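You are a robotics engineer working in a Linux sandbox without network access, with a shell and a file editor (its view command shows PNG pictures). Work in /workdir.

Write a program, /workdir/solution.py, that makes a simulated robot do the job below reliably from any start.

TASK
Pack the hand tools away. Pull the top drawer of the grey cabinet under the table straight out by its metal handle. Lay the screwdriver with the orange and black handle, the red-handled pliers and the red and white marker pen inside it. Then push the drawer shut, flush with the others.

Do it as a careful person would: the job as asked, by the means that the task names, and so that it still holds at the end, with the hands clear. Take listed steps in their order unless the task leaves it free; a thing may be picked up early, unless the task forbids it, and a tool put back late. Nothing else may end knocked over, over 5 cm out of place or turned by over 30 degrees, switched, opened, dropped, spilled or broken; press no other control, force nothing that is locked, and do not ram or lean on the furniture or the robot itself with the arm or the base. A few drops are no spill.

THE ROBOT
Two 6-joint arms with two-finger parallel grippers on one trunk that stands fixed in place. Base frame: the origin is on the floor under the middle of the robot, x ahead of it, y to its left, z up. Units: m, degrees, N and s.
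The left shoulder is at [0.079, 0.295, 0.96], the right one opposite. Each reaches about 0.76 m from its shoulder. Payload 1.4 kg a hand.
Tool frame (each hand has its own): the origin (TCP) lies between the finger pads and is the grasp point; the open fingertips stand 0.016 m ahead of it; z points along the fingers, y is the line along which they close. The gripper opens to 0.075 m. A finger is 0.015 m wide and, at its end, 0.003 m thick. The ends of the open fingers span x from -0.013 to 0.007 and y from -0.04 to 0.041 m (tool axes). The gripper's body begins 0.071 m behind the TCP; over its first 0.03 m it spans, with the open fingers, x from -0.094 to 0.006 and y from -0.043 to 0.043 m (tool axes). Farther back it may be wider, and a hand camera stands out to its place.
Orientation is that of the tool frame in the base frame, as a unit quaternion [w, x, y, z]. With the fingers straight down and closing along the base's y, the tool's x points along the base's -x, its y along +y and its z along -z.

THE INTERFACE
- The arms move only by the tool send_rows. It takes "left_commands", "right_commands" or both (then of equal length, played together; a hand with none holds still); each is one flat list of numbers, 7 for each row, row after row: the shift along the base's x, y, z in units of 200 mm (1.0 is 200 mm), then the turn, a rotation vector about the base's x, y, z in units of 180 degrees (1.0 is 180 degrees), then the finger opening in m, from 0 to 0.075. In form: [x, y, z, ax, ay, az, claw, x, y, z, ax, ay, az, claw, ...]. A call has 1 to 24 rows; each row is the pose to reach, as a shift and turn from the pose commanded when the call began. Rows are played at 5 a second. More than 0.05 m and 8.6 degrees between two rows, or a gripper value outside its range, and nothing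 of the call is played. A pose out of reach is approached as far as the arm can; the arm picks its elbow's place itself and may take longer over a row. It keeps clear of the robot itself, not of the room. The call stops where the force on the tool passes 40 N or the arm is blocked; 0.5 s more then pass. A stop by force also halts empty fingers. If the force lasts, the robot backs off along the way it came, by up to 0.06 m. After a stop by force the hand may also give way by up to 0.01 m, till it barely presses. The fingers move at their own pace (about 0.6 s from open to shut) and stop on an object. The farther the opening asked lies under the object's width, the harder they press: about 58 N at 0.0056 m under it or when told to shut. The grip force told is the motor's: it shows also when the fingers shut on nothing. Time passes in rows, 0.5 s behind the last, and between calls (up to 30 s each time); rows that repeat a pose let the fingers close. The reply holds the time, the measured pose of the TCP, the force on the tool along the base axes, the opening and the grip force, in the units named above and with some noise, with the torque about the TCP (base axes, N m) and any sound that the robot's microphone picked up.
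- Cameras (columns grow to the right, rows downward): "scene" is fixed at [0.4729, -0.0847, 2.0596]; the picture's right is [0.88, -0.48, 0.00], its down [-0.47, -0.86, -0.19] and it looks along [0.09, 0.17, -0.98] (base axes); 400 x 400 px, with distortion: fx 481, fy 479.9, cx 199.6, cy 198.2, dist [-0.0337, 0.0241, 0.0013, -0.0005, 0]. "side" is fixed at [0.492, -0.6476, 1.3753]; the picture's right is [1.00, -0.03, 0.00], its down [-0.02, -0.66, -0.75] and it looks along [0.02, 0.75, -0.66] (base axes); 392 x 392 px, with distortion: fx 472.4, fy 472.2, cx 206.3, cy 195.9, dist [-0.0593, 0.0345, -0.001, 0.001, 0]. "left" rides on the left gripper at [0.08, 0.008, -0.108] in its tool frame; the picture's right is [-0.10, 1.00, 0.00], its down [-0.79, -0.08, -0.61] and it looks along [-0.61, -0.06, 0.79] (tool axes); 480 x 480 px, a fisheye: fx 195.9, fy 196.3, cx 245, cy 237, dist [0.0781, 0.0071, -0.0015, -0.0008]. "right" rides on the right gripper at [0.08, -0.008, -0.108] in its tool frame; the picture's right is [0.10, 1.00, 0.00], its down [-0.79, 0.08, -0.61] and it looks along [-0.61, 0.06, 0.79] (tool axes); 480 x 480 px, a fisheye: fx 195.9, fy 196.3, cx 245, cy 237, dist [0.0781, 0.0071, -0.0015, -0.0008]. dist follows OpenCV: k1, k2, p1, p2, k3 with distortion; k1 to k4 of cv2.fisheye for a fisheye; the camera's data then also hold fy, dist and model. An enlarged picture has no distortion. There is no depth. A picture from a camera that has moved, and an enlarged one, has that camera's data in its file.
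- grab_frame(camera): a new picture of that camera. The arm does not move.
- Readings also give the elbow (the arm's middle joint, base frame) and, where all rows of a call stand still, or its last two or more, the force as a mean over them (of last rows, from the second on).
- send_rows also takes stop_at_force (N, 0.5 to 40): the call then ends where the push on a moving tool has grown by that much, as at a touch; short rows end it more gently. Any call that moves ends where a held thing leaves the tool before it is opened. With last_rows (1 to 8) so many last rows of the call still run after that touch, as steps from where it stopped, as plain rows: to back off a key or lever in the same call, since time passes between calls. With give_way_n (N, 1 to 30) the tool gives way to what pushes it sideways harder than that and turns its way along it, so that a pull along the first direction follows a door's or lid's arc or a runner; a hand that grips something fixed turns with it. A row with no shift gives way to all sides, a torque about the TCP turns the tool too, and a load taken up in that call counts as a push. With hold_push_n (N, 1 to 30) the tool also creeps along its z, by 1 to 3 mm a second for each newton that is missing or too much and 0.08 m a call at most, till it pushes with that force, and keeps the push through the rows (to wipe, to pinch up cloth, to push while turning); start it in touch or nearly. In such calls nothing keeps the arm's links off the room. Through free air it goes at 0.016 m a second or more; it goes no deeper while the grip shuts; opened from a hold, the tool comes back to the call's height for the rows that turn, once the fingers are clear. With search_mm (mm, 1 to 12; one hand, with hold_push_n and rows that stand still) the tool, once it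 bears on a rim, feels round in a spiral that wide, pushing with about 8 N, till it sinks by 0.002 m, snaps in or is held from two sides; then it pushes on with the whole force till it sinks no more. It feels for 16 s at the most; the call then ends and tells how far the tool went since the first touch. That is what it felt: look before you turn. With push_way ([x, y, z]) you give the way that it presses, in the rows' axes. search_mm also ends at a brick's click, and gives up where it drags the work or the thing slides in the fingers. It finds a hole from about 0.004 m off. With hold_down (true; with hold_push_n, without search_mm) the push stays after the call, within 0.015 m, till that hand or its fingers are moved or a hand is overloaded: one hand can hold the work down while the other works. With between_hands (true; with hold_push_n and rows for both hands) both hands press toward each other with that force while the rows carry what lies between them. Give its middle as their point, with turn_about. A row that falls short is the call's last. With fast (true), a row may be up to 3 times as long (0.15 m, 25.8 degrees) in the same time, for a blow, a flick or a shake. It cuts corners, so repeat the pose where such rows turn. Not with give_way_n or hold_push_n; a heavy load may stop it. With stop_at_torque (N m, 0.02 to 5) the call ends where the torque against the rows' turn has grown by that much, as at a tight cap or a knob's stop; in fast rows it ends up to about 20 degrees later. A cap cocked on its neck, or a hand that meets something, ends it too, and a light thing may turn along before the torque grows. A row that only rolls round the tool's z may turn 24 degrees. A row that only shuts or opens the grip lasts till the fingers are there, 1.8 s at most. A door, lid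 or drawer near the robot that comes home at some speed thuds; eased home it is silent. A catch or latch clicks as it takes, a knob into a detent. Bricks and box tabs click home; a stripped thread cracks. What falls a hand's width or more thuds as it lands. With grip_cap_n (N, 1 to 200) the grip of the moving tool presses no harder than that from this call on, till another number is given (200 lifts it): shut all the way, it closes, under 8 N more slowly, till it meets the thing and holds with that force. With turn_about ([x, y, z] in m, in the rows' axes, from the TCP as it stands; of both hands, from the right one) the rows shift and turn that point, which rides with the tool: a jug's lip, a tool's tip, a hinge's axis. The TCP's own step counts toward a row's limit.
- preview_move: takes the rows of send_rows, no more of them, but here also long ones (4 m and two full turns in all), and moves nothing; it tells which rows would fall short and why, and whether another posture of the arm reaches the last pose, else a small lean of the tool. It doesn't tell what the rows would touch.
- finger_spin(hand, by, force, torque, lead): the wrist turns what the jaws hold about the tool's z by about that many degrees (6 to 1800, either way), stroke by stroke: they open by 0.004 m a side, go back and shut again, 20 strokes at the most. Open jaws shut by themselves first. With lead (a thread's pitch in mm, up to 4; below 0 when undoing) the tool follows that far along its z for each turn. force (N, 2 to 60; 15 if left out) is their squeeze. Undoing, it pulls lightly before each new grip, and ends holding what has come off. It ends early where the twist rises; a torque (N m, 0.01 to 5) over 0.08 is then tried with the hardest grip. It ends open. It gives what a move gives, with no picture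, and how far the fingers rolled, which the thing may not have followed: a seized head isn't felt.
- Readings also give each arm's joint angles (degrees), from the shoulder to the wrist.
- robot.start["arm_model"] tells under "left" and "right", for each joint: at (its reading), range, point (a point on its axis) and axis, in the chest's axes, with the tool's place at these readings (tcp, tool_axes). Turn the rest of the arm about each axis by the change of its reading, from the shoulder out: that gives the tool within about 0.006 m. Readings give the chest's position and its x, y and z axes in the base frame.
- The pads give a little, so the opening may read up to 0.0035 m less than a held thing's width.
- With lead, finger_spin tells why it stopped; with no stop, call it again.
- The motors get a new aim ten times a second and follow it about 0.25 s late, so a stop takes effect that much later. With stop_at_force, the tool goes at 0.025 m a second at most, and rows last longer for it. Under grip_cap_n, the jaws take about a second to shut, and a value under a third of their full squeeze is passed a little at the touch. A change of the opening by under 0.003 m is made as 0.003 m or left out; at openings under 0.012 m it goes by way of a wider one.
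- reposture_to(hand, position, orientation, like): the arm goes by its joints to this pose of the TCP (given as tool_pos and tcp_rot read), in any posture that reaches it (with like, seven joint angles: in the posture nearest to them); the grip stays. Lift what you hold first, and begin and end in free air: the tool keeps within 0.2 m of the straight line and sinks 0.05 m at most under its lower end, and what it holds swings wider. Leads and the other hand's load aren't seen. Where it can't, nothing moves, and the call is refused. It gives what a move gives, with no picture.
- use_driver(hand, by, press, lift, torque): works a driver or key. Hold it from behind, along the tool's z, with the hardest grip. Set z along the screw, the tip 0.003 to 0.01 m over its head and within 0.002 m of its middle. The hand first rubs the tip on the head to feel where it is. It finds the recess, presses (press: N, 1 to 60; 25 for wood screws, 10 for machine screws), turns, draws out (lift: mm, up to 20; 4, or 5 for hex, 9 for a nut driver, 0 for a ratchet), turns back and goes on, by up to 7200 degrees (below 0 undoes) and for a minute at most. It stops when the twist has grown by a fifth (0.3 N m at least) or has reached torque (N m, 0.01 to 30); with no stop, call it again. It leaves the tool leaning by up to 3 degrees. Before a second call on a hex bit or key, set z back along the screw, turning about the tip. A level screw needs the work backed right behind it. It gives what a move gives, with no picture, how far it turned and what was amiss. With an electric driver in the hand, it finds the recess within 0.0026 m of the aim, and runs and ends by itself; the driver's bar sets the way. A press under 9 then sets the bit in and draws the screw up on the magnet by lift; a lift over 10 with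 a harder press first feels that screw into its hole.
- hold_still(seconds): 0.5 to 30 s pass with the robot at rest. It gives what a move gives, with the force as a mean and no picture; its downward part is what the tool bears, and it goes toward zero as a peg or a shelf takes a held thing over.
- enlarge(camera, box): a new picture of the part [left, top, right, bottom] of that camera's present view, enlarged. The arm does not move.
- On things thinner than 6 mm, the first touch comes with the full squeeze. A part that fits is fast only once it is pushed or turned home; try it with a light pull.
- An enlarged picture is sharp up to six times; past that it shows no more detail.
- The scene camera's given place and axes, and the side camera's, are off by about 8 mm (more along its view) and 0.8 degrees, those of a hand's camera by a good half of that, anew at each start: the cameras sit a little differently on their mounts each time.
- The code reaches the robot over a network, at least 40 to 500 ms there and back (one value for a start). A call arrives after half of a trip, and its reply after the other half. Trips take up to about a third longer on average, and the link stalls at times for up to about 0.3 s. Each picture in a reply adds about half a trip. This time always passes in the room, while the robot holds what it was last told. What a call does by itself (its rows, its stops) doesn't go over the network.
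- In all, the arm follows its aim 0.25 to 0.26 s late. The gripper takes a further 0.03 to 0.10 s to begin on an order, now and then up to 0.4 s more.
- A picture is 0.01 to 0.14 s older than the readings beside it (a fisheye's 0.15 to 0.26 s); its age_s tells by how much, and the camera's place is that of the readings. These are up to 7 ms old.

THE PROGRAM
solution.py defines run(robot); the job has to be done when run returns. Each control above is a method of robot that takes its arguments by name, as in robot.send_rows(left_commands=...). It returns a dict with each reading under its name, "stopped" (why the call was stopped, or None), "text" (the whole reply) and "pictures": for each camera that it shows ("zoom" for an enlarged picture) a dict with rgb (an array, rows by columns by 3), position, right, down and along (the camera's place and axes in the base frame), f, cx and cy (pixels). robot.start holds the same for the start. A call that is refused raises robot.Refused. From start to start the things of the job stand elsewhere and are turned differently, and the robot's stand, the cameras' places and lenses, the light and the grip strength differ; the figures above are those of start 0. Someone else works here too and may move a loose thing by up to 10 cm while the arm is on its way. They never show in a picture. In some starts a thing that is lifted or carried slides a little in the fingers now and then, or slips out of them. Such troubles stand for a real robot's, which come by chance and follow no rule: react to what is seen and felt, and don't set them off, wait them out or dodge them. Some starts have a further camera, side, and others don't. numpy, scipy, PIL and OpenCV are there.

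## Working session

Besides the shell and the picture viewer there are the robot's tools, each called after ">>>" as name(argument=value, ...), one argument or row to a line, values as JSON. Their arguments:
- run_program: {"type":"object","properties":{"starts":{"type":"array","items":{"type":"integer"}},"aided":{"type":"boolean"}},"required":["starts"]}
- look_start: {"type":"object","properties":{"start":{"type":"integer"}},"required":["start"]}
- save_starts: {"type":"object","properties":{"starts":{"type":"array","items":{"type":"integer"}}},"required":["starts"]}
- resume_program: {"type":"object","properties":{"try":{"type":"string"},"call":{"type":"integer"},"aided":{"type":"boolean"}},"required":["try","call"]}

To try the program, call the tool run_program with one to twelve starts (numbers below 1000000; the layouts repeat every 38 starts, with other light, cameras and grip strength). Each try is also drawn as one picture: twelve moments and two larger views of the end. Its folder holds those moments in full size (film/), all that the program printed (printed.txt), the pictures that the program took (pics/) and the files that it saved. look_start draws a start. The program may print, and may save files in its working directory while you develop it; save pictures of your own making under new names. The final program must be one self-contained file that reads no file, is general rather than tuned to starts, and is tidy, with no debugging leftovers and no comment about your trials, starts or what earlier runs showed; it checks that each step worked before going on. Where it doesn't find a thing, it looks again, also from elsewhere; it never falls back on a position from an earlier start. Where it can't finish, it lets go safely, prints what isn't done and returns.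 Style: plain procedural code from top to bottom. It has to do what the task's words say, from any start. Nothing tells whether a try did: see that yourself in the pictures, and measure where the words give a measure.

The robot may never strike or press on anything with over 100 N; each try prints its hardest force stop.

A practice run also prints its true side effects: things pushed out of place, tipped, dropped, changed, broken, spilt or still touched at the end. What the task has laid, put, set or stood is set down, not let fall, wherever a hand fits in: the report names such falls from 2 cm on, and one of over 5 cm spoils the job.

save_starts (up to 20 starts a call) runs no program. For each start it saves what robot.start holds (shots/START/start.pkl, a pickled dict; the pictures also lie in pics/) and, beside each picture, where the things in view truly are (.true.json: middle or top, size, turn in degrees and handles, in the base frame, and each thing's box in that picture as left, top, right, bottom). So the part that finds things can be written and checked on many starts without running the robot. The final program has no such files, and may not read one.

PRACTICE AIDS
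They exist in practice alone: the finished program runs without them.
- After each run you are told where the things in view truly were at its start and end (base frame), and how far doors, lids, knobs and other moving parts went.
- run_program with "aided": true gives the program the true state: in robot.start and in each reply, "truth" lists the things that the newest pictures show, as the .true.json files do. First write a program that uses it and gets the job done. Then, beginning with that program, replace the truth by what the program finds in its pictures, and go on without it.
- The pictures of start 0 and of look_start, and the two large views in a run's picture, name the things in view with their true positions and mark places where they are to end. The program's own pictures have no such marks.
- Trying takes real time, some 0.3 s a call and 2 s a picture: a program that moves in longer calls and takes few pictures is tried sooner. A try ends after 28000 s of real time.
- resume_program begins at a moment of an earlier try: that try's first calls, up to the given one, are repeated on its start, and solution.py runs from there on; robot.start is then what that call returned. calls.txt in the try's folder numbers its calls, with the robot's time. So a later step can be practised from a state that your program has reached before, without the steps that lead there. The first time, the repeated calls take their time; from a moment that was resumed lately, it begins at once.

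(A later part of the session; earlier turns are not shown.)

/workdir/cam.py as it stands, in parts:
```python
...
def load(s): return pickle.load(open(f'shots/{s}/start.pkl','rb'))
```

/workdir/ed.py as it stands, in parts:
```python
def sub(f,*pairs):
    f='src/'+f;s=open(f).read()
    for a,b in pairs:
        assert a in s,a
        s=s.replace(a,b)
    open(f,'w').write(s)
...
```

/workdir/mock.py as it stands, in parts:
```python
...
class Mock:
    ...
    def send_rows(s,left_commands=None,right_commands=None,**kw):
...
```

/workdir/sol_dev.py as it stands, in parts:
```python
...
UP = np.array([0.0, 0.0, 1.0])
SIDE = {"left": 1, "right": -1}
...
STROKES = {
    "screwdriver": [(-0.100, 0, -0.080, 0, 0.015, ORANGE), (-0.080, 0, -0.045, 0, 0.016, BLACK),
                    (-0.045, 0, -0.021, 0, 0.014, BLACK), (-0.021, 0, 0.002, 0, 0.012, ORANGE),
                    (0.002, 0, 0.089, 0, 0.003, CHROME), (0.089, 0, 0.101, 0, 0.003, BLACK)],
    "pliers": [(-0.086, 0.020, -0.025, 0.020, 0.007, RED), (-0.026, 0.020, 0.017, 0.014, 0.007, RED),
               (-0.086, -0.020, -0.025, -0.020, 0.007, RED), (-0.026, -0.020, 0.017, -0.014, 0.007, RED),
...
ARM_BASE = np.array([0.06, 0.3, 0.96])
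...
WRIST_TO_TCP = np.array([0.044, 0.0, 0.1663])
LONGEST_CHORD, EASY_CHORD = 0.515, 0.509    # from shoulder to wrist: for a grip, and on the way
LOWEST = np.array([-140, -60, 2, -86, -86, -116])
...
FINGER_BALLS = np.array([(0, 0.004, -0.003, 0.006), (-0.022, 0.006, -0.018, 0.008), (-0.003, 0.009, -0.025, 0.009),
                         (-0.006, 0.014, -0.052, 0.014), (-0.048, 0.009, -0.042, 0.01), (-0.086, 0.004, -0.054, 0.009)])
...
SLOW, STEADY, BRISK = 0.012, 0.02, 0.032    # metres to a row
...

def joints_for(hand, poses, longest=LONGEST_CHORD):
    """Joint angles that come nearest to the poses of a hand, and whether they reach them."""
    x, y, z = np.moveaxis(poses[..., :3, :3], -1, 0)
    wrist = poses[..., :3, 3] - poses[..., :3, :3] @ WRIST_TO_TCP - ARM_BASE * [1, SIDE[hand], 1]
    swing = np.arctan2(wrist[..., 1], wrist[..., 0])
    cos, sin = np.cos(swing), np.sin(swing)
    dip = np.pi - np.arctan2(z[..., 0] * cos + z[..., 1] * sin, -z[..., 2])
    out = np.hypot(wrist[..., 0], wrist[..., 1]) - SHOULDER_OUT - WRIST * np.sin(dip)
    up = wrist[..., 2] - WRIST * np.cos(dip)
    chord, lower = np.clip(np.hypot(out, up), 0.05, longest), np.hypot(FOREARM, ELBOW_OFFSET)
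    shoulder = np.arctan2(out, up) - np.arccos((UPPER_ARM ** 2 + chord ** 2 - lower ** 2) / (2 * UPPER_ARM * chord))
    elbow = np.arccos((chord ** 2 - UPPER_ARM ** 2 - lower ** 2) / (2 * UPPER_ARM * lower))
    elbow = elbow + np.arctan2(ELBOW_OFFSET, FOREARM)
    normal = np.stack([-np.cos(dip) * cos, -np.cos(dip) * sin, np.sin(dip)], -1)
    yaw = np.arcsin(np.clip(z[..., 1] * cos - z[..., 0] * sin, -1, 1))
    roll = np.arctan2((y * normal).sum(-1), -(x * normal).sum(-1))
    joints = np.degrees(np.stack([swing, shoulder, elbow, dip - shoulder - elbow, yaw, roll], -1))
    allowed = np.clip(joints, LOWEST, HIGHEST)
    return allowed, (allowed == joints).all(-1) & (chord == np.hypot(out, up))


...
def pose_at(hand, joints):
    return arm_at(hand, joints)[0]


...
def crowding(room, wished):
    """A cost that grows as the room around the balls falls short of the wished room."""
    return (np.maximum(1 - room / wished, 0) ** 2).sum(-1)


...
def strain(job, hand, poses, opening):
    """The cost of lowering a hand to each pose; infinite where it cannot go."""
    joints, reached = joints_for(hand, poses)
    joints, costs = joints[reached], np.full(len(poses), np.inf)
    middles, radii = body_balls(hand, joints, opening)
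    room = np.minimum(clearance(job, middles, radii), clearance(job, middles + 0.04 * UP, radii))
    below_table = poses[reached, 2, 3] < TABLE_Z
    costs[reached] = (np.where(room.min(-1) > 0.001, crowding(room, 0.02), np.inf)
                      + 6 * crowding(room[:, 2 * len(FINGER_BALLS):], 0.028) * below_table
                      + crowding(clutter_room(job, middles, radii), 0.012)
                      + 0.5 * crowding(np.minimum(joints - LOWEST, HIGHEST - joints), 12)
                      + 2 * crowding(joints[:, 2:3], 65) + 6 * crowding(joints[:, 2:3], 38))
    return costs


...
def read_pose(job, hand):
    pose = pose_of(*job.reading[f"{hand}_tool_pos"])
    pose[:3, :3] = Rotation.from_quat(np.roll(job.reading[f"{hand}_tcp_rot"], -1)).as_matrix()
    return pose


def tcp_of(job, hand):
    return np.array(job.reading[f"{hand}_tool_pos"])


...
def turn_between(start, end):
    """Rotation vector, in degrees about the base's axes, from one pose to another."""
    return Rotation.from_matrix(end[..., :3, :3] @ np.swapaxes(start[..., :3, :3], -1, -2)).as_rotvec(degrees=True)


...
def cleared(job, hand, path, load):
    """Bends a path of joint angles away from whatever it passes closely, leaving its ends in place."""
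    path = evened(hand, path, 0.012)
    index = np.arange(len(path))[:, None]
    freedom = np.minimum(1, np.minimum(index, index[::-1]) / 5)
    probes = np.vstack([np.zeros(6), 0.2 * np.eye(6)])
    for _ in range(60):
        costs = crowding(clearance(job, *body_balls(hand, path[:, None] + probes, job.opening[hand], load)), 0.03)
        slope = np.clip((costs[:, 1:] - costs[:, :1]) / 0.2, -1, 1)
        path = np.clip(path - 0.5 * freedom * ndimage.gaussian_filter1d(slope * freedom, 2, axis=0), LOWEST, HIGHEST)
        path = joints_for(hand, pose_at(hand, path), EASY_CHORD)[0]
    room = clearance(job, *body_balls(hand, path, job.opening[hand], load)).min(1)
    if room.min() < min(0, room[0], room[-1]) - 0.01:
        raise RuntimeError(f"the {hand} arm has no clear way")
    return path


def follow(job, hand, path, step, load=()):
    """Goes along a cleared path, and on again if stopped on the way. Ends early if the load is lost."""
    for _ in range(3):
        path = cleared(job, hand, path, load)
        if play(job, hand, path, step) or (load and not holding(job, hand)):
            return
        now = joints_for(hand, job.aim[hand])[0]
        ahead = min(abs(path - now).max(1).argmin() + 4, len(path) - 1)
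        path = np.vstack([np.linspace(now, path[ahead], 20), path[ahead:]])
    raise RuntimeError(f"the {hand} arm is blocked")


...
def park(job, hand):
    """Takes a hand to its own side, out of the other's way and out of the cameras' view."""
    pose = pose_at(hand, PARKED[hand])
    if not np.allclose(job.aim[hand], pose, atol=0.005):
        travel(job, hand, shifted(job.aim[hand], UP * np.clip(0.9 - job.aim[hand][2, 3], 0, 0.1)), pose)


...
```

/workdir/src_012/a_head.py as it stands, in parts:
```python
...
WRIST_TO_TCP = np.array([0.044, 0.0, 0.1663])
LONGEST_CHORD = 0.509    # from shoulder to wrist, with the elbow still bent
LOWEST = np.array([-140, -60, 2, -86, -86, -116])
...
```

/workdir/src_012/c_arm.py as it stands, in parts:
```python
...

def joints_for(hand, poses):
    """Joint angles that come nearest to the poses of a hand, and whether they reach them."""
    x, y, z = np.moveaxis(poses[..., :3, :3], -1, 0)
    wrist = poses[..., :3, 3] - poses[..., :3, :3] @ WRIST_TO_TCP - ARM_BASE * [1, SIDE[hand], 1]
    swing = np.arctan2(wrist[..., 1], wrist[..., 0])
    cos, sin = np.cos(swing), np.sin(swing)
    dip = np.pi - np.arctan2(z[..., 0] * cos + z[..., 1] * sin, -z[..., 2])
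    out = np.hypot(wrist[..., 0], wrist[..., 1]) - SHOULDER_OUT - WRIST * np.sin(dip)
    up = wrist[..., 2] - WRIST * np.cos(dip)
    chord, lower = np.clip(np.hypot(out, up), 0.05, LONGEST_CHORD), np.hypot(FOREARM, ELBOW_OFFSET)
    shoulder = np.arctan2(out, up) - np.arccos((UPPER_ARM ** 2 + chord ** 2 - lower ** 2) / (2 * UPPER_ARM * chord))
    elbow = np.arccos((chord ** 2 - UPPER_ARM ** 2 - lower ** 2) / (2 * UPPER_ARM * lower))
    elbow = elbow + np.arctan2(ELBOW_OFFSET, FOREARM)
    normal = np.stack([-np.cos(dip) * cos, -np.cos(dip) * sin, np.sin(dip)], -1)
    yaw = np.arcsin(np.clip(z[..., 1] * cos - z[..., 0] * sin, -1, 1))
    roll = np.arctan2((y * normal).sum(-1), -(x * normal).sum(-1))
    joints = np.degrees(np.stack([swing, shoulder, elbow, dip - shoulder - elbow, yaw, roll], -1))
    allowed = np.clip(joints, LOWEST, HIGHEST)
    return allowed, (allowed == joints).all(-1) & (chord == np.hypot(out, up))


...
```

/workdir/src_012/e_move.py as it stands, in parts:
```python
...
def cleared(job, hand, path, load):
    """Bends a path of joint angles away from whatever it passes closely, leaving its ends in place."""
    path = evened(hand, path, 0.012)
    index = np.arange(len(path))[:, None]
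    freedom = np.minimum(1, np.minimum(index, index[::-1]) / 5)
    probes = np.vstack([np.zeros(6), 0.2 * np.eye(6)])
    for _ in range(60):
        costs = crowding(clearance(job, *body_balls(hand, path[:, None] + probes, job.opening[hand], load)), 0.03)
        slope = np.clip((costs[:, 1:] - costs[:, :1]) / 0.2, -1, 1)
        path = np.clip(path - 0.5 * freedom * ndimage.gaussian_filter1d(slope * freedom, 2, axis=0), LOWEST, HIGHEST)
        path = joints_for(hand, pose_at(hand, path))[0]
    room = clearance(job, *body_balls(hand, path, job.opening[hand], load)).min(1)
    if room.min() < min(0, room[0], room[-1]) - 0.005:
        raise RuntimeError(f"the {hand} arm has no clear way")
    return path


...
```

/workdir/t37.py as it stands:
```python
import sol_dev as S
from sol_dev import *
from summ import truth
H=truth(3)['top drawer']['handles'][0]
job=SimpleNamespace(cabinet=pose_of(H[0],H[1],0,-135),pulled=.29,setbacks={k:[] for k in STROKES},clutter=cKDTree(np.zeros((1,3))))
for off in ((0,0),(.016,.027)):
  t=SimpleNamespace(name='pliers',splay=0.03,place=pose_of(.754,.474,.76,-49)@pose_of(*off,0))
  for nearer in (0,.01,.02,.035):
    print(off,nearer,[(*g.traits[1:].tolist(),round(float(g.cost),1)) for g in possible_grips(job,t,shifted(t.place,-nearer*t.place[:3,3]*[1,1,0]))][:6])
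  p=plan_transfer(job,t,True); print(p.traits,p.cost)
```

```bash
cd /workdir && cat > t41.py <<'E'
import glob,re,collections
R=collections.defaultdict(list)
for f in sorted(glob.glob('runs/0[12]*_start*/log.txt')):
    run=int(f[5:8]);st=int(f.split('start')[1].split('/')[0])
    if run<14: continue
    name=plan=None
    for l in open(f):
        m=re.search(r'find_tool (\w+) ',l)
        if m: name=m[1]
        m=re.search(r'plan_transfer \[(\w+) (\S+) (\S+) (\S+) (\S+) (\S+)',l)
        if m: plan=m.groups()
        m=re.match(r'\d+ pick_up (\w+)',l)
        if m and name=='pli' and abs(int(plan[3]))>=20: R[(plan[1],plan[2],abs(int(plan[3])))].append(f"{st%38}:{plan[4]}{'+' if m[1]=='True' else 'X'}");last=R[(plan[1],plan[2],abs(int(plan[3])))]
        elif m: last=None
        m=re.match(r'\d+ lay_down False',l)
        if m and last: last[-1]+='s'
for k in sorted(R): print(k,' '.join(R[k]))
E
python3 t41.py
```

```text
('0', '2', 20) 17:30+
('0', '2', 25) 24:30+ 3:40X 24:35+
('0', '3', 25) 3:40X
('0', '3', 30) 3:25X 3:25X 3:25X 3:25X 26:-5+
('0', '4', 25) 3:40+ 3:35X 3:35X 3:40+s
('0', '4', 30) 3:25X 3:20X 3:20X 3:20X 3:20X 3:20X 3:20X 3:20X 3:25+ 3:25X
('0', '5', 25) 6:5+
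('0', '5', 30) 4:10+ 4:20+ 4:10+ 4:20+ 15:5+s
('180', '2', 25) 1:40+
('180', '2', 30) 3:-15X 3:-20X 3:-15X 3:-10X 3:-10X 3:-10X 3:-10X 9:40+ 25:35+
('180', '3', 30) 3:-5X 3:-5X 3:-5X 3:-10X
('180', '4', 30) 3:-10X 3:-15+ 3:-10+ 3:-15+ 3:-20+ 3:-10+ 3:-10+
('180', '5', 20) 6:30+ 25:35+ 28:25+
('180', '5', 30) 15:30+s
('180', '6', 25) 6:25+
```

```bash
cd /workdir && python3 - <<'E'
from ed import *
sub('a_head.py',("LONGEST_CHORD, EASY_CHORD = 0.515, 0.509    # from shoulder to wrist: for a grip, and on the way","LONGEST_CHORD = 0.509    # from shoulder to wrist, with the elbow still bent"))
sub('c_arm.py',("def joints_for(hand, poses, longest=LONGEST_CHORD):","def joints_for(hand, poses):"),("0.05, longest)","0.05, LONGEST_CHORD)"))
sub('e_move.py',("path = joints_for(hand, pose_at(hand, path), EASY_CHORD)[0]","path = joints_for(hand, pose_at(hand, path))[0]"),
('''def follow(job''','''def bend_elbow(job, hand):
    """Bends an elbow that has been pushed past straight, which rows cannot do."""
    joints = np.array(job.reading[f"{hand}_joint angles"])
    if joints[3] < 16:
        position = 0.95 * tcp_of(job, hand) + 0.05 * ARM_BASE * [1, SIDE[hand], 1] + 0.03 * UP
        job.reading = job.robot.reposture_to(hand=hand, position=position.tolist(),
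                                             orientation=job.reading[f"{hand}_tcp_rot"],
                                             like=(joints + [0, -25, 0, 50, -25, 0, 0]).tolist())
        job.aim[hand] = read_pose(job, hand)


def follow(job'''),
("""            return
        now = joints_for""","""            return
        bend_elbow(job, hand)
        now = joints_for"""))
sub('d_plan.py',("""    costs[reached] = (np.where(room.min(-1) > 0.001, crowding(room, 0.02), np.inf)
""","""    free = np.delete(room, [0, len(FINGER_BALLS)], 1).min(1) > 0.001    # only the fingertips may touch
    costs[reached] = (np.where(free, crowding(room, 0.02), np.inf)
"""))
E
./build.sh; python3 t37.py; python3 - <<'E'
import pickle
d=pickle.load(open('runs/029_start231/p124_left.pkl','rb'))
s=open('sol_dev.py').read()
s+='''
_pl=play
def play(job,hand,*a,**k):
    print('aim',job.aim[hand][:3,3].round(3),job.reading['left_joint angles'])
    r=_pl(job,hand,*a,**k);print('play',r,tcp_of(job,hand),job.aim[hand][:3,3].round(3),job.reading['left_joint angles']);return r
def run(robot):
    job = SimpleNamespace(robot=robot, reading=robot.start, cabinet=np.array(%r),
                          pulled=%r, packed={}, setbacks={name: [] for name in STROKES},
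                          opening=dict.fromkeys(SIDE, 0.04), mount=dict.fromkeys(SIDE, (np.zeros(3), 0.42)))
    job.aim = {hand: read_pose(job, hand) for hand in SIDE}
    park(job,'left')
'''%(d['cabinet'].tolist(),float(d['pulled']))
open('solution.py','w').write(s)
E
```

```text
(0, 0) 0 [(0, 3, 30, 35, 5.8), (0, 2, 30, 40, 5.8), (180, 3, -30, -20, 6.1), (180, 4, -30, -10, 6.2), (0, 4, 30, 25, 6.2), (0, 4, 30, 30, 6.2)]
(0, 0) 0.01 [(180, 3, -30, -10, 5.5), (0, 2, 30, 35, 5.5), (0, 3, 30, 30, 5.5), (180, 3, -30, -15, 5.6), (0, 3, 30, 25, 5.6), (0, 2, 30, 40, 5.7)]
(0, 0) 0.02 [(0, 2, 25, 40, 4.8), (0, 3, 25, 35, 4.9), (180, 3, -25, -20, 4.9), (180, 4, -25, -10, 5.1), (180, 4, -25, -15, 5.2), (0, 2, 30, 30, 5.3)]
(0, 0) 0.035 [(0, 2, 20, 40, 4.1), (180, 3, -25, -10, 4.4), (180, 3, -25, -15, 4.4), (0, 2, 25, 35, 4.4), (0, 2, 25, 30, 4.5), (0, 3, 25, 25, 4.5)]
[ 1  0  3 30 35] 5.840183073123331
(0.016, 0.027) 0 [(0, 3, 40, 30, 8.3), (0, 4, 40, 25, 8.5), (0, 3, 40, 35, 8.6), (180, 4, -40, -5, 8.7), (180, 4, -40, -10, 8.8), (180, 4, -40, -15, 9.2)]
(0.016, 0.027) 0.01 [(0, 4, 35, 30, 7.6), (180, 4, -35, -15, 7.8), (0, 3, 40, 25, 7.9), (0, 3, 40, 30, 7.9), (0, 2, 40, 35, 8.1), (180, 3, -40, -5, 8.2)]
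(0.016, 0.027) 0.02 [(0, 3, 35, 30, 6.8), (0, 3, 35, 35, 6.9), (0, 2, 35, 40, 7.0), (180, 3, -35, -15, 7.0), (0, 4, 35, 25, 7.2), (180, 4, -35, -5, 7.3)]
(0.016, 0.027) 0.035 [(0, 3, 30, 35, 5.8), (0, 2, 30, 40, 5.8), (180, 3, -30, -20, 6.1), (180, 4, -30, -10, 6.1), (0, 4, 30, 25, 6.2), (0, 4, 30, 30, 6.2)]
[ 1  0  3 40 30] 8.268717178981307
```

>>> resume_program(
  try="029_start231",
  call=139,
)

```text
start 231: the program ran to its end; ended at 279 s after 5 calls; force stops 3, the hardest at 40 N; side effects: none; picture: runs/030_start231/film.png
truly, at the start (base frame, m): top drawer middle [0.621, 0.168, 0.537], slid to 0.0 (shut 0.0, open 0.315); cross screwdriver middle [0.395, 0.364, 0.775], turned -35.0 degrees; pliers middle [0.754, 0.474, 0.768], turned -49.0 degrees; marker pen middle [0.607, 0.147, 0.769], turned -14.0 degrees; parts brush middle [0.594, 0.439, 0.768], turned -37.0 degrees; scorched armature middle [0.436, 0.623, 0.768], turned -53.0 degrees; rear wheelset middle [0.489, 0.625, 0.769], turned -70.0 degrees; parts tray middle [0.456, 0.64, 0.767], turned -45.0 degrees; split tyre middle [0.417, 0.651, 0.767], turned -45.0 degrees; motor armature middle [0.465, 0.661, 0.768], turned -25.0 degrees; sponge middle [0.735, 0.326, 0.776]; chipped motor magnet middle [0.437, 0.685, 0.768], turned -45.0 degrees; cleaning rag middle [0.646, 0.192, 0.623], its own corners [[0.487, 0.183, 0.623], [0.648, 0.036, 0.624], [0.797, 0.198, 0.623], [0.636, 0.345, 0.624]], 100% lying open; armature tester button middle [0.63, 0.659, 0.787], slid to -0.0 (shut 0.0, open 0.003)
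truly, at the end (base frame, m): top drawer middle [0.414, -0.038, 0.537], slid to 0.2918 (shut 0.0, open 0.315); cross screwdriver middle [0.43, 0.043, 0.531], turned 47.0 degrees; top drawer inside top [0.466, 0.014, 0.516], turned -45.0 degrees; pliers middle [0.756, 0.475, 0.768], turned -52.0 degrees; marker pen middle [0.607, 0.147, 0.769], turned -14.0 degrees; split tyre middle [0.417, 0.651, 0.767], turned -45.0 degrees; scorched armature middle [0.436, 0.623, 0.768], turned -53.0 degrees; chipped motor magnet middle [0.437, 0.685, 0.768], turned -45.0 degrees; parts tray middle [0.456, 0.64, 0.767], turned -45.0 degrees; motor armature middle [0.465, 0.661, 0.768], turned -25.0 degrees; rear wheelset middle [0.489, 0.625, 0.769], turned -70.0 degrees
truly, parts that move: top drawer slides from 0 (shut) to 315 (open) mm: 0 at the start, 0 to 291.8 on the way, 291.8 at the end; armature tester button slides from 0 (shut) to 3 (open) mm: -0 at the start, -0 to -0 on the way, -0 at the end; second drawer slides from 0 (shut) to 315 (open) mm: 0 at the start, 0 to 0 on the way, 0 at the end; third drawer slides from 0 (shut) to 315 (open) mm: 0 at the start, 0 to 0 on the way, 0 at the end; fourth drawer slides from 0 (shut) to 315 (open) mm: 0 at the start, 0 to 0 on the way, 0 at the end; fifth drawer slides from 0 (shut) to 315 (open) mm: 0 at the start, 0 to 0 on the way, 0 at the end; gauss meter button slides from 0 (shut) to 3 (open) mm: -0 at the start, -0 to -0 on the way, -0 at the end; cleaner start button slides from 0 (shut) to 3 (open) mm: -0 at the start, -0 to -0 on the way, -0 at the end
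aim [0.704 0.499 0.838] [-21.4, 87.4, 0.0, 3.2, 55.0, 87.9, 103.2]
play False [0.6886 0.4959 0.8854] [0.689 0.496 0.885] [-21.5, 82.1, 0.0, 2.1, 63.1, 88.0, 103.0]
aim [0.667 0.488 0.915] [-21.7, 77.8, 0.0, 2.1, 70.8, 87.7, 102.2]
play False [0.2777 0.7767 0.942 ] [0.278 0.777 0.942] [-69.2, 70.4, 0.0, 1.9, 88.3, 82.4, 16.6]
aim [0.27  0.759 0.975] [-69.3, 60.7, 0.0, 13.5, 87.6, 82.4, 16.3]
play True [0.1114 0.5855 0.966 ] [0.111 0.592 0.969] [-80.0, 13.1, 0.0, 93.1, 73.3, 89.6, 0.3]
```

```bash
cd /workdir && sed -i 's/position = 0.95 \* tcp_of(job, hand) + 0.05 \* ARM_BASE/position = 0.8 * tcp_of(job, hand) + 0.2 * ARM_BASE/' src/e_move.py solution.py && grep -c '0.8 \* tcp_of' solution.py
```

```text
1
```

>>> resume_program(
  try="029_start231",
  call=139,
)

```text
start 231: the program ran to its end; ended at 278 s after 5 calls; force stops 0; side effects: none; picture: runs/031_start231/film.png
truly, at the start (base frame, m): top drawer middle [0.621, 0.168, 0.537], slid to 0.0 (shut 0.0, open 0.315); cross screwdriver middle [0.395, 0.364, 0.775], turned -35.0 degrees; pliers middle [0.754, 0.474, 0.768], turned -49.0 degrees; marker pen middle [0.607, 0.147, 0.769], turned -14.0 degrees; parts brush middle [0.594, 0.439, 0.768], turned -37.0 degrees; scorched armature middle [0.436, 0.623, 0.768], turned -53.0 degrees; rear wheelset middle [0.489, 0.625, 0.769], turned -70.0 degrees; parts tray middle [0.456, 0.64, 0.767], turned -45.0 degrees; split tyre middle [0.417, 0.651, 0.767], turned -45.0 degrees; motor armature middle [0.465, 0.661, 0.768], turned -25.0 degrees; sponge middle [0.735, 0.326, 0.776]; chipped motor magnet middle [0.437, 0.685, 0.768], turned -45.0 degrees; cleaning rag middle [0.646, 0.192, 0.623], its own corners [[0.487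, 0.183, 0.623], [0.648, 0.036, 0.624], [0.797, 0.198, 0.623], [0.636, 0.345, 0.624]], 100% lying open; armature tester button middle [0.63, 0.659, 0.787], slid to -0.0 (shut 0.0, open 0.003)
truly, at the end (base frame, m): top drawer middle [0.414, -0.038, 0.537], slid to 0.2918 (shut 0.0, open 0.315); cross screwdriver middle [0.43, 0.043, 0.531], turned 47.0 degrees; top drawer inside top [0.466, 0.014, 0.516], turned -45.0 degrees; pliers middle [0.756, 0.475, 0.768], turned -52.0 degrees; marker pen middle [0.607, 0.147, 0.769], turned -14.0 degrees; parts box latch middle [0.244, 0.81, 0.782], turned to 13.0 degrees (shut 0.0, open 110.0); box divider middle [0.283, 0.797, 0.771], turned -45.0 degrees; motor armature middle [0.29, 0.793, 0.774], turned -107.0 degrees; motor armature middle [0.287, 0.787, 0.765], turned -120.0 degrees; motor armature middle [0.296, 0.784, 0.765], turned -150.0 degrees; motor armature middle [0.3, 0.795, 0.769], turned -56.0 degrees; parts box lid middle [0.27, 0.834, 0.786], turned to 6.8 degrees (shut 0.0, open 172.0); brush holder middle [0.312, 0.801, 0.769], turned -45.0 degrees; slot car chassis middle [0.283, 0.828, 0.771], turned -45.0 degrees; parts box middle [0.27, 0.832, 0.77], turned -45.0 degrees; split tyre middle [0.417, 0.651, 0.767], turned -45.0 degrees
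truly, parts that move: top drawer slides from 0 (shut) to 315 (open) mm: 0 at the start, 0 to 291.8 on the way, 291.8 at the end; armature tester button slides from 0 (shut) to 3 (open) mm: -0 at the start, -0 to -0 on the way, -0 at the end; cleaner start button slides from 0 (shut) to 3 (open) mm: -0 at the start, -0 to -0 on the way, -0 at the end; cleaner lid turns from 0 (shut) to 100 (open) degrees: -0 at the start, -0 to -0 on the way, -0 at the end; parts box latch turns from 0 (shut) to 110 (open) degrees: 13 at the start, 13 to 13 on the way, 13 at the end; parts box lid turns from 0 (shut) to 172 (open) degrees: 6.8 at the start, 6.8 to 6.8 on the way, 6.8 at the end
aim [0.704 0.499 0.838] [-21.4, 87.4, 0.0, 3.2, 55.0, 87.9, 103.2]
play False [0.6884 0.496  0.8858] [0.688 0.496 0.886] [-21.5, 82.0, 0.0, 2.1, 63.2, 88.1, 103.1]
aim [0.665 0.491 0.94 ] [-22.0, 75.3, 0.0, 2.1, 71.4, 87.8, 102.0]
play False [0.0902 0.8221 0.9205] [0.09  0.822 0.92 ] [-88.0, 72.5, 0.0, 2.0, 87.9, 85.1, -2.6]
aim [0.084 0.719 0.954] [-88.3, 26.8, 0.0, 76.7, 59.5, 85.0, -2.9]
play True [0.1121 0.5947 0.9704] [0.111 0.592 0.969] [-80.1, 15.0, 0.0, 89.6, 74.7, 89.7, 0.0]
```

```bash
cd /workdir && cat >> solution.py <<'E'
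_be=bend_elbow
def bend_elbow(job,hand):
    for i in range(3):
        _be(job,hand);print('bend',job.reading['stopped'],job.reading['left_joint angles'],[l for l in job.reading['text'].split('\n') if not l.startswith(('left_','right_','chest'))])
E
```

```text
(no output)
```

>>> resume_program(
  try="029_start231",
  call=139,
)

```text
start 231: the program ran to its end; ended at 281 s after 7 calls; force stops 0; side effects: none; picture: runs/032_start231/film.png
truly, at the start (base frame, m): top drawer middle [0.621, 0.168, 0.537], slid to 0.0 (shut 0.0, open 0.315); cross screwdriver middle [0.395, 0.364, 0.775], turned -35.0 degrees; pliers middle [0.754, 0.474, 0.768], turned -49.0 degrees; marker pen middle [0.607, 0.147, 0.769], turned -14.0 degrees; parts brush middle [0.594, 0.439, 0.768], turned -37.0 degrees; scorched armature middle [0.436, 0.623, 0.768], turned -53.0 degrees; rear wheelset middle [0.489, 0.625, 0.769], turned -70.0 degrees; parts tray middle [0.456, 0.64, 0.767], turned -45.0 degrees; split tyre middle [0.417, 0.651, 0.767], turned -45.0 degrees; motor armature middle [0.465, 0.661, 0.768], turned -25.0 degrees; sponge middle [0.735, 0.326, 0.776]; chipped motor magnet middle [0.437, 0.685, 0.768], turned -45.0 degrees; cleaning rag middle [0.646, 0.192, 0.623], its own corners [[0.487, 0.183, 0.623], [0.648, 0.036, 0.624], [0.797, 0.198, 0.623], [0.636, 0.345, 0.624]], 100% lying open; armature tester button middle [0.63, 0.659, 0.787], slid to -0.0 (shut 0.0, open 0.003)
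truly, at the end (base frame, m): top drawer middle [0.414, -0.038, 0.537], slid to 0.2918 (shut 0.0, open 0.315); cross screwdriver middle [0.43, 0.043, 0.531], turned 47.0 degrees; top drawer inside top [0.466, 0.014, 0.516], turned -45.0 degrees; pliers middle [0.756, 0.475, 0.768], turned -52.0 degrees; marker pen middle [0.607, 0.147, 0.769], turned -14.0 degrees; parts box latch middle [0.244, 0.81, 0.782], turned to 13.0 degrees (shut 0.0, open 110.0); box divider middle [0.283, 0.797, 0.771], turned -45.0 degrees; motor armature middle [0.29, 0.793, 0.774], turned -107.0 degrees; motor armature middle [0.287, 0.787, 0.765], turned -120.0 degrees; motor armature middle [0.296, 0.784, 0.765], turned -150.0 degrees; motor armature middle [0.3, 0.795, 0.769], turned -56.0 degrees; parts box lid middle [0.27, 0.834, 0.786], turned to 6.8 degrees (shut 0.0, open 172.0); brush holder middle [0.312, 0.801, 0.769], turned -45.0 degrees; slot car chassis middle [0.283, 0.828, 0.771], turned -45.0 degrees; parts box middle [0.27, 0.832, 0.77], turned -45.0 degrees; split tyre middle [0.417, 0.651, 0.767], turned -45.0 degrees
truly, parts that move: top drawer slides from 0 (shut) to 315 (open) mm: 0 at the start, 0 to 291.8 on the way, 291.8 at the end; armature tester button slides from 0 (shut) to 3 (open) mm: -0 at the start, -0 to -0 on the way, -0 at the end; cleaner start button slides from 0 (shut) to 3 (open) mm: -0 at the start, -0 to -0 on the way, -0 at the end; cleaner lid turns from 0 (shut) to 100 (open) degrees: -0 at the start, -0 to -0 on the way, -0 at the end; parts box lid turns from 0 (shut) to 172 (open) degrees: 6.8 at the start, 6.8 to 6.8 on the way, 6.8 at the end; parts box latch turns from 0 (shut) to 110 (open) degrees: 13 at the start, 13 to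 13 on the way, 13 at the end
aim [0.704 0.499 0.838] [-21.4, 87.4, 0.0, 3.2, 55.0, 87.9, 103.2]
play False [0.6873 0.4944 0.8761] [0.687 0.494 0.876] [-21.4, 82.8, 0.0, 2.2, 63.2, 88.1, 102.9]
bend None [-22.0, 75.7, 0.0, 2.1, 72.4, 87.7, 101.8] ['clock: 269.3', 'stops so far: 3, the hardest at 40 N']
bend None [-22.5, 75.2, 0.0, 2.2, 76.7, 87.1, 99.9] ['clock: 270.2', 'stops so far: 3, the hardest at 40 N']
bend None [-23.0, 74.5, 0.0, 2.2, 79.6, 86.3, 97.5] ['clock: 271.1', 'stops so far: 3, the hardest at 40 N']
aim [0.633 0.484 0.93 ] [-23.0, 74.5, 0.0, 2.2, 79.6, 86.3, 97.5]
play False [0.2984 0.7684 0.9671] [0.298 0.768 0.967] [-68.0, 67.9, 0.0, 2.0, 88.3, 79.8, 22.1]
bend None [-69.1, 22.6, 0.0, 77.0, 59.5, 79.6, 21.0] ['clock: 278.4', 'stops so far: 4, the hardest at 40 N']
bend None [-69.1, 22.6, 0.0, 77.0, 59.5, 79.6, 21.0] ['clock: 278.4', 'stops so far: 4, the hardest at 40 N']
bend None [-69.1, 22.6, 0.0, 77.0, 59.5, 79.6, 21.0] ['clock: 278.4', 'stops so far: 4, the hardest at 40 N']
aim [0.252 0.675 0.988] [-69.1, 22.6, 0.0, 77.0, 59.5, 79.6, 21.0]
play True [0.1138 0.593  0.9741] [0.111 0.592 0.969] [-79.9, 14.7, 0.0, 89.2, 75.5, 89.6, 0.3]
```

```bash
cd /workdir && cat > solution.py <<'E'
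import numpy as np
def show(n,r): print(n,r['left_tool_pos'],r['left_joint angles'],r['stopped'],[l for l in r['text'].split('\n') if 'reach' in l])
def run(robot):
    d=np.array([.93,.37,0.1])
    r=robot.send_rows(left_commands=[0,0,.1,0,0,0,.04]);show('up',r)
    r=robot.send_rows(left_commands=[*(d*.1),0,0,0,.04]*3);show('out',r)
    j=np.array(r['left_joint angles'])
    p=.8*np.array(r['left_tool_pos'])+.2*np.array([.06,.3,1.11])
    r=robot.reposture_to(hand='left',position=p.tolist(),orientation=r['left_tcp_rot'],like=(j+[0,-25,0,50,-25,0,0]).tolist());show('rep',r)
E
```

```text
(no output)
```

>>> resume_program(
  try="029_start231",
  call=139,
)

```text
start 231: the program ran to its end; ended at 269 s after 3 calls; force stops 0; side effects: none; picture: runs/033_start231/film.png
truly, at the start (base frame, m): top drawer middle [0.621, 0.168, 0.537], slid to 0.0 (shut 0.0, open 0.315); cross screwdriver middle [0.395, 0.364, 0.775], turned -35.0 degrees; pliers middle [0.754, 0.474, 0.768], turned -49.0 degrees; marker pen middle [0.607, 0.147, 0.769], turned -14.0 degrees; parts brush middle [0.594, 0.439, 0.768], turned -37.0 degrees; scorched armature middle [0.436, 0.623, 0.768], turned -53.0 degrees; rear wheelset middle [0.489, 0.625, 0.769], turned -70.0 degrees; parts tray middle [0.456, 0.64, 0.767], turned -45.0 degrees; split tyre middle [0.417, 0.651, 0.767], turned -45.0 degrees; motor armature middle [0.465, 0.661, 0.768], turned -25.0 degrees; sponge middle [0.735, 0.326, 0.776]; chipped motor magnet middle [0.437, 0.685, 0.768], turned -45.0 degrees; cleaning rag middle [0.646, 0.192, 0.623], its own corners [[0.487, 0.183, 0.623], [0.648, 0.036, 0.624], [0.797, 0.198, 0.623], [0.636, 0.345, 0.624]], 100% lying open; armature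 tester button middle [0.63, 0.659, 0.787], slid to -0.0 (shut 0.0, open 0.003)
truly, at the end (base frame, m): top drawer middle [0.414, -0.038, 0.537], slid to 0.2918 (shut 0.0, open 0.315); cross screwdriver middle [0.43, 0.043, 0.531], turned 47.0 degrees; top drawer inside top [0.466, 0.014, 0.516], turned -45.0 degrees; pliers middle [0.756, 0.475, 0.768], turned -52.0 degrees; marker pen middle [0.607, 0.147, 0.769], turned -14.0 degrees; parts brush middle [0.594, 0.439, 0.768], turned -37.0 degrees; cleaner start button middle [0.809, 0.591, 0.807], slid to -0.0 (shut 0.0, open 0.003); sponge middle [0.735, 0.326, 0.776]; armature tester middle [0.643, 0.7, 0.775], turned -45.0 degrees; rear wheelset middle [0.489, 0.625, 0.769], turned -70.0 degrees; ultrasonic cleaner middle [0.839, 0.656, 0.803], turned -45.0 degrees; cleaner lid middle [0.854, 0.671, 0.851], turned to -0.0 degrees (shut 0.0, open 100.0); parts tray middle [0.456, 0.64, 0.767], turned -45.0 degrees; motor armature middle [0.465, 0.661, 0.768], turned -25.0 degrees; scorched armature middle [0.436, 0.623, 0.768], turned -53.0 degrees; measuring jug middle [0.99, 0.495, 0.832], turned -105.0 degrees
truly, parts that move: top drawer slides from 0 (shut) to 315 (open) mm: 0 at the start, 0 to 291.8 on the way, 291.8 at the end; armature tester button slides from 0 (shut) to 3 (open) mm: -0 at the start, -0 to -0 on the way, -0 at the end; cleaner start button slides from 0 (shut) to 3 (open) mm: -0 at the start, -0 to -0 on the way, -0 at the end; cleaner lid turns from 0 (shut) to 100 (open) degrees: -0 at the start, -0 to -0 on the way, -0 at the end
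up [0.6994, 0.497, 0.846] [-21.3, 83.5, 0.0, 8.5, 55.1, 87.9, 103.2] None []
out [0.702, 0.4977, 0.8522] [-21.3, 83.1, 0.0, 8.6, 54.5, 87.9, 103.2] None ['left hand out of reach, approached as far as the arm can: row 1 (row 1: the arm is stretched; short by 0.022 m and 0.0 degrees)']
rep [0.681, 0.4929, 0.8975] [-21.6, 80.1, 0.0, 2.6, 65.7, 87.8, 102.4] None []
```

```bash
cd /workdir && cp sol_dev.py solution.py && cat >> solution.py <<'E'
def show(n,r): print(n,r['clock'],r['left_tool_pos'],r['left_joint angles'],r['stopped'],[l for l in r['text'].split('\n') if 'reach' in l or 'stops' in l])
def run(robot):
    r=robot.start
    for i in range(2):
        s=r['left_joint angles'][0]
        p=pose_at('left',(-s,15,90,75,0,0))
        r=robot.reposture_to(hand='left',position=p[:3,3].tolist(),orientation=np.roll(Rotation.from_matrix(p[:3,:3]).as_quat(),1).tolist(),like=[s,15,0,90,75,90,0]);show('rep',r)
E
```

```text
(no output)
```

>>> resume_program(
  try="029_start231",
  call=139,
)

```text
start 231: the program ran to its end; ended at 268 s after 2 calls; force stops 0; side effects: none; picture: runs/034_start231/film.png
truly, at the start (base frame, m): top drawer middle [0.621, 0.168, 0.537], slid to 0.0 (shut 0.0, open 0.315); cross screwdriver middle [0.395, 0.364, 0.775], turned -35.0 degrees; pliers middle [0.754, 0.474, 0.768], turned -49.0 degrees; marker pen middle [0.607, 0.147, 0.769], turned -14.0 degrees; parts brush middle [0.594, 0.439, 0.768], turned -37.0 degrees; scorched armature middle [0.436, 0.623, 0.768], turned -53.0 degrees; rear wheelset middle [0.489, 0.625, 0.769], turned -70.0 degrees; parts tray middle [0.456, 0.64, 0.767], turned -45.0 degrees; split tyre middle [0.417, 0.651, 0.767], turned -45.0 degrees; motor armature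 middle [0.465, 0.661, 0.768], turned -25.0 degrees; sponge middle [0.735, 0.326, 0.776]; chipped motor magnet middle [0.437, 0.685, 0.768], turned -45.0 degrees; cleaning rag middle [0.646, 0.192, 0.623], its own corners [[0.487, 0.183, 0.623], [0.648, 0.036, 0.624], [0.797, 0.198, 0.623], [0.636, 0.345, 0.624]], 100% lying open; armature tester button middle [0.63, 0.659, 0.787], slid to -0.0 (shut 0.0, open 0.003)
truly, at the end (base frame, m): top drawer middle [0.414, -0.038, 0.537], slid to 0.2918 (shut 0.0, open 0.315); cross screwdriver middle [0.43, 0.043, 0.531], turned 47.0 degrees; top drawer inside top [0.466, 0.014, 0.516], turned -45.0 degrees; pliers middle [0.756, 0.475, 0.768], turned -52.0 degrees; marker pen middle [0.607, 0.147, 0.769], turned -14.0 degrees; parts brush middle [0.594, 0.439, 0.768], turned -37.0 degrees; rear wheelset middle [0.489, 0.625, 0.769], turned -70.0 degrees; scorched armature middle [0.436, 0.623, 0.768], turned -53.0 degrees; parts tray middle [0.456, 0.64, 0.767], turned -45.0 degrees; motor armature middle [0.465, 0.661, 0.768], turned -25.0 degrees; split tyre middle [0.417, 0.651, 0.767], turned -45.0 degrees; chipped motor magnet middle [0.437, 0.685, 0.768], turned -45.0 degrees; sponge middle [0.735, 0.326, 0.776]; armature tester middle [0.643, 0.7, 0.775], turned -45.0 degrees; cleaner start button middle [0.809, 0.591, 0.807], slid to -0.0 (shut 0.0, open 0.003); gauss meter middle [0.544, 0.799, 0.772], turned -45.0 degrees
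truly, parts that move: top drawer slides from 0 (shut) to 315 (open) mm: 0 at the start, 0 to 291.8 on the way, 291.8 at the end; armature tester button slides from 0 (shut) to 3 (open) mm: -0 at the start, -0 to -0 on the way, -0 at the end; cleaner start button slides from 0 (shut) to 3 (open) mm: -0 at the start, -0 to -0 on the way, -0 at the end; cleaner lid turns from 0 (shut) to 100 (open) degrees: -0 at the start, -0 to -0 on the way, -0 at the end
rep 267.5 [0.548, 0.4828, 0.9365] [-21.4, 70.4, 0.0, 2.5, 88.3, 88.2, 3.4] None ['stops so far: 3, the hardest at 40 N']
rep 268.4 [0.5488, 0.4829, 0.9384] [-21.4, 70.4, 0.0, 2.0, 88.3, 88.2, 3.4] None ['stops so far: 3, the hardest at 40 N']
```

```bash
cd /workdir && cp sol_dev.py solution.py && cat >> solution.py <<'E'
def show(n,r): print(n,r['clock'],r['left_tool_pos'],r['left_joint angles'],r['stopped'],[l for l in r['text'].split('\n') if 'reach' in l or 'stops' in l])
def run(robot):
    job = SimpleNamespace(robot=robot, reading=robot.start,opening=dict.fromkeys(SIDE, 0.04))
    hand='left'
    job.aim = {hand: read_pose(job, hand) for hand in SIDE}
    show('start',job.reading)
    q=joints_for(hand,job.aim[hand])[0];print(q)
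    s=q+(14-q[2])*np.array([0,-.5,1,-.5,0,0])
    print(play(job,hand,np.array([q,s,s+[0,-20,30,10,0,0]]),BRISK));show('bend',job.reading)
E
```

```text
(no output)
```

>>> resume_program(
  try="029_start231",
  call=140,
)

```text
start 231: the program ran to its end; ended at 270 s after 1 calls; force stops 0; side effects: none; picture: runs/035_start231/film.png
truly, at the start (base frame, m): top drawer middle [0.621, 0.168, 0.537], slid to 0.0 (shut 0.0, open 0.315); cross screwdriver middle [0.395, 0.364, 0.775], turned -35.0 degrees; pliers middle [0.754, 0.474, 0.768], turned -49.0 degrees; marker pen middle [0.607, 0.147, 0.769], turned -14.0 degrees; parts brush middle [0.594, 0.439, 0.768], turned -37.0 degrees; scorched armature middle [0.436, 0.623, 0.768], turned -53.0 degrees; rear wheelset middle [0.489, 0.625, 0.769], turned -70.0 degrees; parts tray middle [0.456, 0.64, 0.767], turned -45.0 degrees; split tyre middle [0.417, 0.651, 0.767], turned -45.0 degrees; motor armature middle [0.465, 0.661, 0.768], turned -25.0 degrees; sponge middle [0.735, 0.326, 0.776]; chipped motor magnet middle [0.437, 0.685, 0.768], turned -45.0 degrees; cleaning rag middle [0.646, 0.192, 0.623], its own corners [[0.487, 0.183, 0.623], [0.648, 0.036, 0.624], [0.797, 0.198, 0.623], [0.636, 0.345, 0.624]], 100% lying open; armature tester button middle [0.63, 0.659, 0.787], slid to -0.0 (shut 0.0, open 0.003)
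truly, at the end (base frame, m): top drawer middle [0.414, -0.038, 0.537], slid to 0.2918 (shut 0.0, open 0.315); cross screwdriver middle [0.43, 0.043, 0.531], turned 47.0 degrees; top drawer inside top [0.466, 0.014, 0.516], turned -45.0 degrees; pliers middle [0.756, 0.475, 0.768], turned -52.0 degrees; marker pen middle [0.607, 0.147, 0.769], turned -14.0 degrees; parts brush middle [0.594, 0.439, 0.768], turned -37.0 degrees; rear wheelset middle [0.489, 0.625, 0.769], turned -70.0 degrees; parts tray middle [0.456, 0.64, 0.767], turned -45.0 degrees; scorched armature middle [0.436, 0.623, 0.768], turned -53.0 degrees; motor armature middle [0.465, 0.661, 0.768], turned -25.0 degrees; armature tester middle [0.643, 0.7, 0.775], turned -45.0 degrees; split tyre middle [0.417, 0.651, 0.767], turned -45.0 degrees; chipped motor magnet middle [0.437, 0.685, 0.768], turned -45.0 degrees; cleaner start button middle [0.809, 0.591, 0.807], slid to -0.0 (shut 0.0, open 0.003); gauss meter middle [0.544, 0.799, 0.772], turned -45.0 degrees; sponge middle [0.735, 0.326, 0.776]
truly, parts that move: top drawer slides from 0 (shut) to 315 (open) mm: 0 at the start, 0 to 291.8 on the way, 291.8 at the end; armature tester button slides from 0 (shut) to 3 (open) mm: -0 at the start, -0 to -0 on the way, -0 at the end; cleaner start button slides from 0 (shut) to 3 (open) mm: -0 at the start, -0 to -0 on the way, -0 at the end; cleaner lid turns from 0 (shut) to 100 (open) degrees: -0 at the start, -0 to -0 on the way, -0 at the end
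start 268.3 [0.6119, 0.5707, 0.9186] [-30.8, 75.8, 0.0, 3.0, 73.6, 88.0, 86.6] None ['left hand out of reach, approached as far as the arm can: row 7 (row 7: joint 3 at its end (1 is at the shoulder); short by 0.033 m and 3.0 degrees)', 'stops so far: 3, the hardest at 40 N']
[ 30.77880668  61.14155651  32.97987002  58.24512178  -2.05368115
 -86.50357718]
False
bend 269.5 [0.573, 0.5478, 0.9372] [-30.8, 72.1, 0.0, 2.7, 86.1, 88.1, 86.4] None ['left hand out of reach, approached as far as the arm can: row 3 (row 3: joint 3, 4 at its end (1 is at the shoulder); short by 0.03 m and 5.0 degrees)', 'stops so far: 3, the hardest at 40 N']
```

```bash
cd /workdir && cp sol_dev.py solution.py && cat >> solution.py <<'E'
def show(n,r): print(n,r['left_tool_pos'],r['left_joint angles'],r['stopped'],[l[60:] for l in r['text'].split('\n') if 'reach' in l])
def run(robot):
    job = SimpleNamespace(robot=robot, reading=robot.start,opening=dict.fromkeys(SIDE, 0.04))
    hand='left'
    job.aim = {hand: read_pose(job, hand) for hand in SIDE}
    def go(n,qs,**k):
        aim=read_pose(job,hand);part=pose_at(hand,np.array(qs))
        rows=np.c_[(part - aim)[:, :3, 3] / 0.2, turn_between(aim, part) / 180,np.full(len(part),.04)]
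        job.reading=robot.send_rows(left_commands=rows.ravel().tolist(),**k);show(n,job.reading)
        return job.reading['left_joint angles'][3]>20
    def q():
        j=job.reading['left_joint angles'];return np.array([-j[0],j[1],j[3],j[4],j[5]-90,-j[6]])
    q0=q();s=q0+(14-q0[2])*np.array([0,-.5,1,-.5,0,0])
    p=robot.preview_move(left_commands=[-.3,-.2,0,0,0,0,.04]);print(p['text'][:400])
    if go('jump',[s+[0,-35,70,-35,0,0]],fast=True): return
    go('back',[q0]*2,fast=True)
    if go('str+jump',[s,s,s,s+[0,-20,40,0,0,0]],fast=True): return
    go('back',[q0]*2,fast=True)
    if go('str+down',[s,s,s,s+[0,-15,40,-25,0,0]],fast=True): return
E
```

```text
(no output)
```

>>> resume_program(
  try="029_start231",
  call=140,
)

```text
start 231: the program ran to its end; ended at 274 s after 6 calls; force stops 0; side effects: none; picture: runs/036_start231/film.png
truly, at the start (base frame, m): top drawer middle [0.621, 0.168, 0.537], slid to 0.0 (shut 0.0, open 0.315); cross screwdriver middle [0.395, 0.364, 0.775], turned -35.0 degrees; pliers middle [0.754, 0.474, 0.768], turned -49.0 degrees; marker pen middle [0.607, 0.147, 0.769], turned -14.0 degrees; parts brush middle [0.594, 0.439, 0.768], turned -37.0 degrees; scorched armature middle [0.436, 0.623, 0.768], turned -53.0 degrees; rear wheelset middle [0.489, 0.625, 0.769], turned -70.0 degrees; parts tray middle [0.456, 0.64, 0.767], turned -45.0 degrees; split tyre middle [0.417, 0.651, 0.767], turned -45.0 degrees; motor armature middle [0.465, 0.661, 0.768], turned -25.0 degrees; sponge middle [0.735, 0.326, 0.776]; chipped motor magnet middle [0.437, 0.685, 0.768], turned -45.0 degrees; cleaning rag middle [0.646, 0.192, 0.623], its own corners [[0.487, 0.183, 0.623], [0.648, 0.036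, 0.624], [0.797, 0.198, 0.623], [0.636, 0.345, 0.624]], 100% lying open; armature tester button middle [0.63, 0.659, 0.787], slid to -0.0 (shut 0.0, open 0.003)
truly, at the end (base frame, m): top drawer middle [0.414, -0.038, 0.537], slid to 0.2918 (shut 0.0, open 0.315); cross screwdriver middle [0.43, 0.043, 0.531], turned 47.0 degrees; top drawer inside top [0.466, 0.014, 0.516], turned -45.0 degrees; pliers middle [0.756, 0.475, 0.768], turned -52.0 degrees; marker pen middle [0.607, 0.147, 0.769], turned -14.0 degrees; armature tester middle [0.643, 0.7, 0.775], turned -45.0 degrees; parts brush middle [0.594, 0.439, 0.768], turned -37.0 degrees; rear wheelset middle [0.489, 0.625, 0.769], turned -70.0 degrees; cleaner start button middle [0.809, 0.591, 0.807], slid to -0.0 (shut 0.0, open 0.003); parts tray middle [0.456, 0.64, 0.767], turned -45.0 degrees; motor armature middle [0.465, 0.661, 0.768], turned -25.0 degrees; scorched armature middle [0.436, 0.623, 0.768], turned -53.0 degrees; chipped motor magnet middle [0.437, 0.685, 0.768], turned -45.0 degrees; split tyre middle [0.417, 0.651, 0.767], turned -45.0 degrees; cleaner lid middle [0.854, 0.671, 0.851], turned to -0.0 degrees (shut 0.0, open 100.0); ultrasonic cleaner middle [0.839, 0.656, 0.803], turned -45.0 degrees
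truly, parts that move: top drawer slides from 0 (shut) to 315 (open) mm: 0 at the start, 0 to 291.8 on the way, 291.8 at the end; armature tester button slides from 0 (shut) to 3 (open) mm: -0 at the start, -0 to -0 on the way, -0 at the end; cleaner start button slides from 0 (shut) to 3 (open) mm: -0 at the start, -0 to -0 on the way, -0 at the end; cleaner lid turns from 0 (shut) to 100 (open) degrees: -0 at the start, -0 to -0 on the way, -0 at the end
left hand would fall short: row 1 (row 1: joint 3 at its end (1 is at the shoulder); short by 0.071 m and 0.0 degrees; another posture of the arm reaches the last pose)
jump [0.6118, 0.5702, 0.9234] [-30.7, 75.2, 0.0, 3.1, 73.8, 88.0, 86.6] None ['w 1 (row 1: joint 3 at its end (1 is at the shoulder); short by 0.093 m and 0.0 degrees)']
back [0.613, 0.5719, 0.9298] [-30.8, 75.4, 0.0, 1.7, 73.9, 88.0, 86.5] None []
str+jump [0.5582, 0.5409, 0.8848] [-31.2, 77.6, 0.0, 2.1, 88.8, 87.2, 83.8] None []
back [0.5641, 0.5437, 0.9035] [-30.8, 75.6, 0.0, 2.2, 88.5, 88.5, 88.2] None []
str+down [0.6204, 0.5763, 0.9361] [-30.9, 75.3, 0.0, 1.7, 71.5, 87.6, 86.5] None []
```

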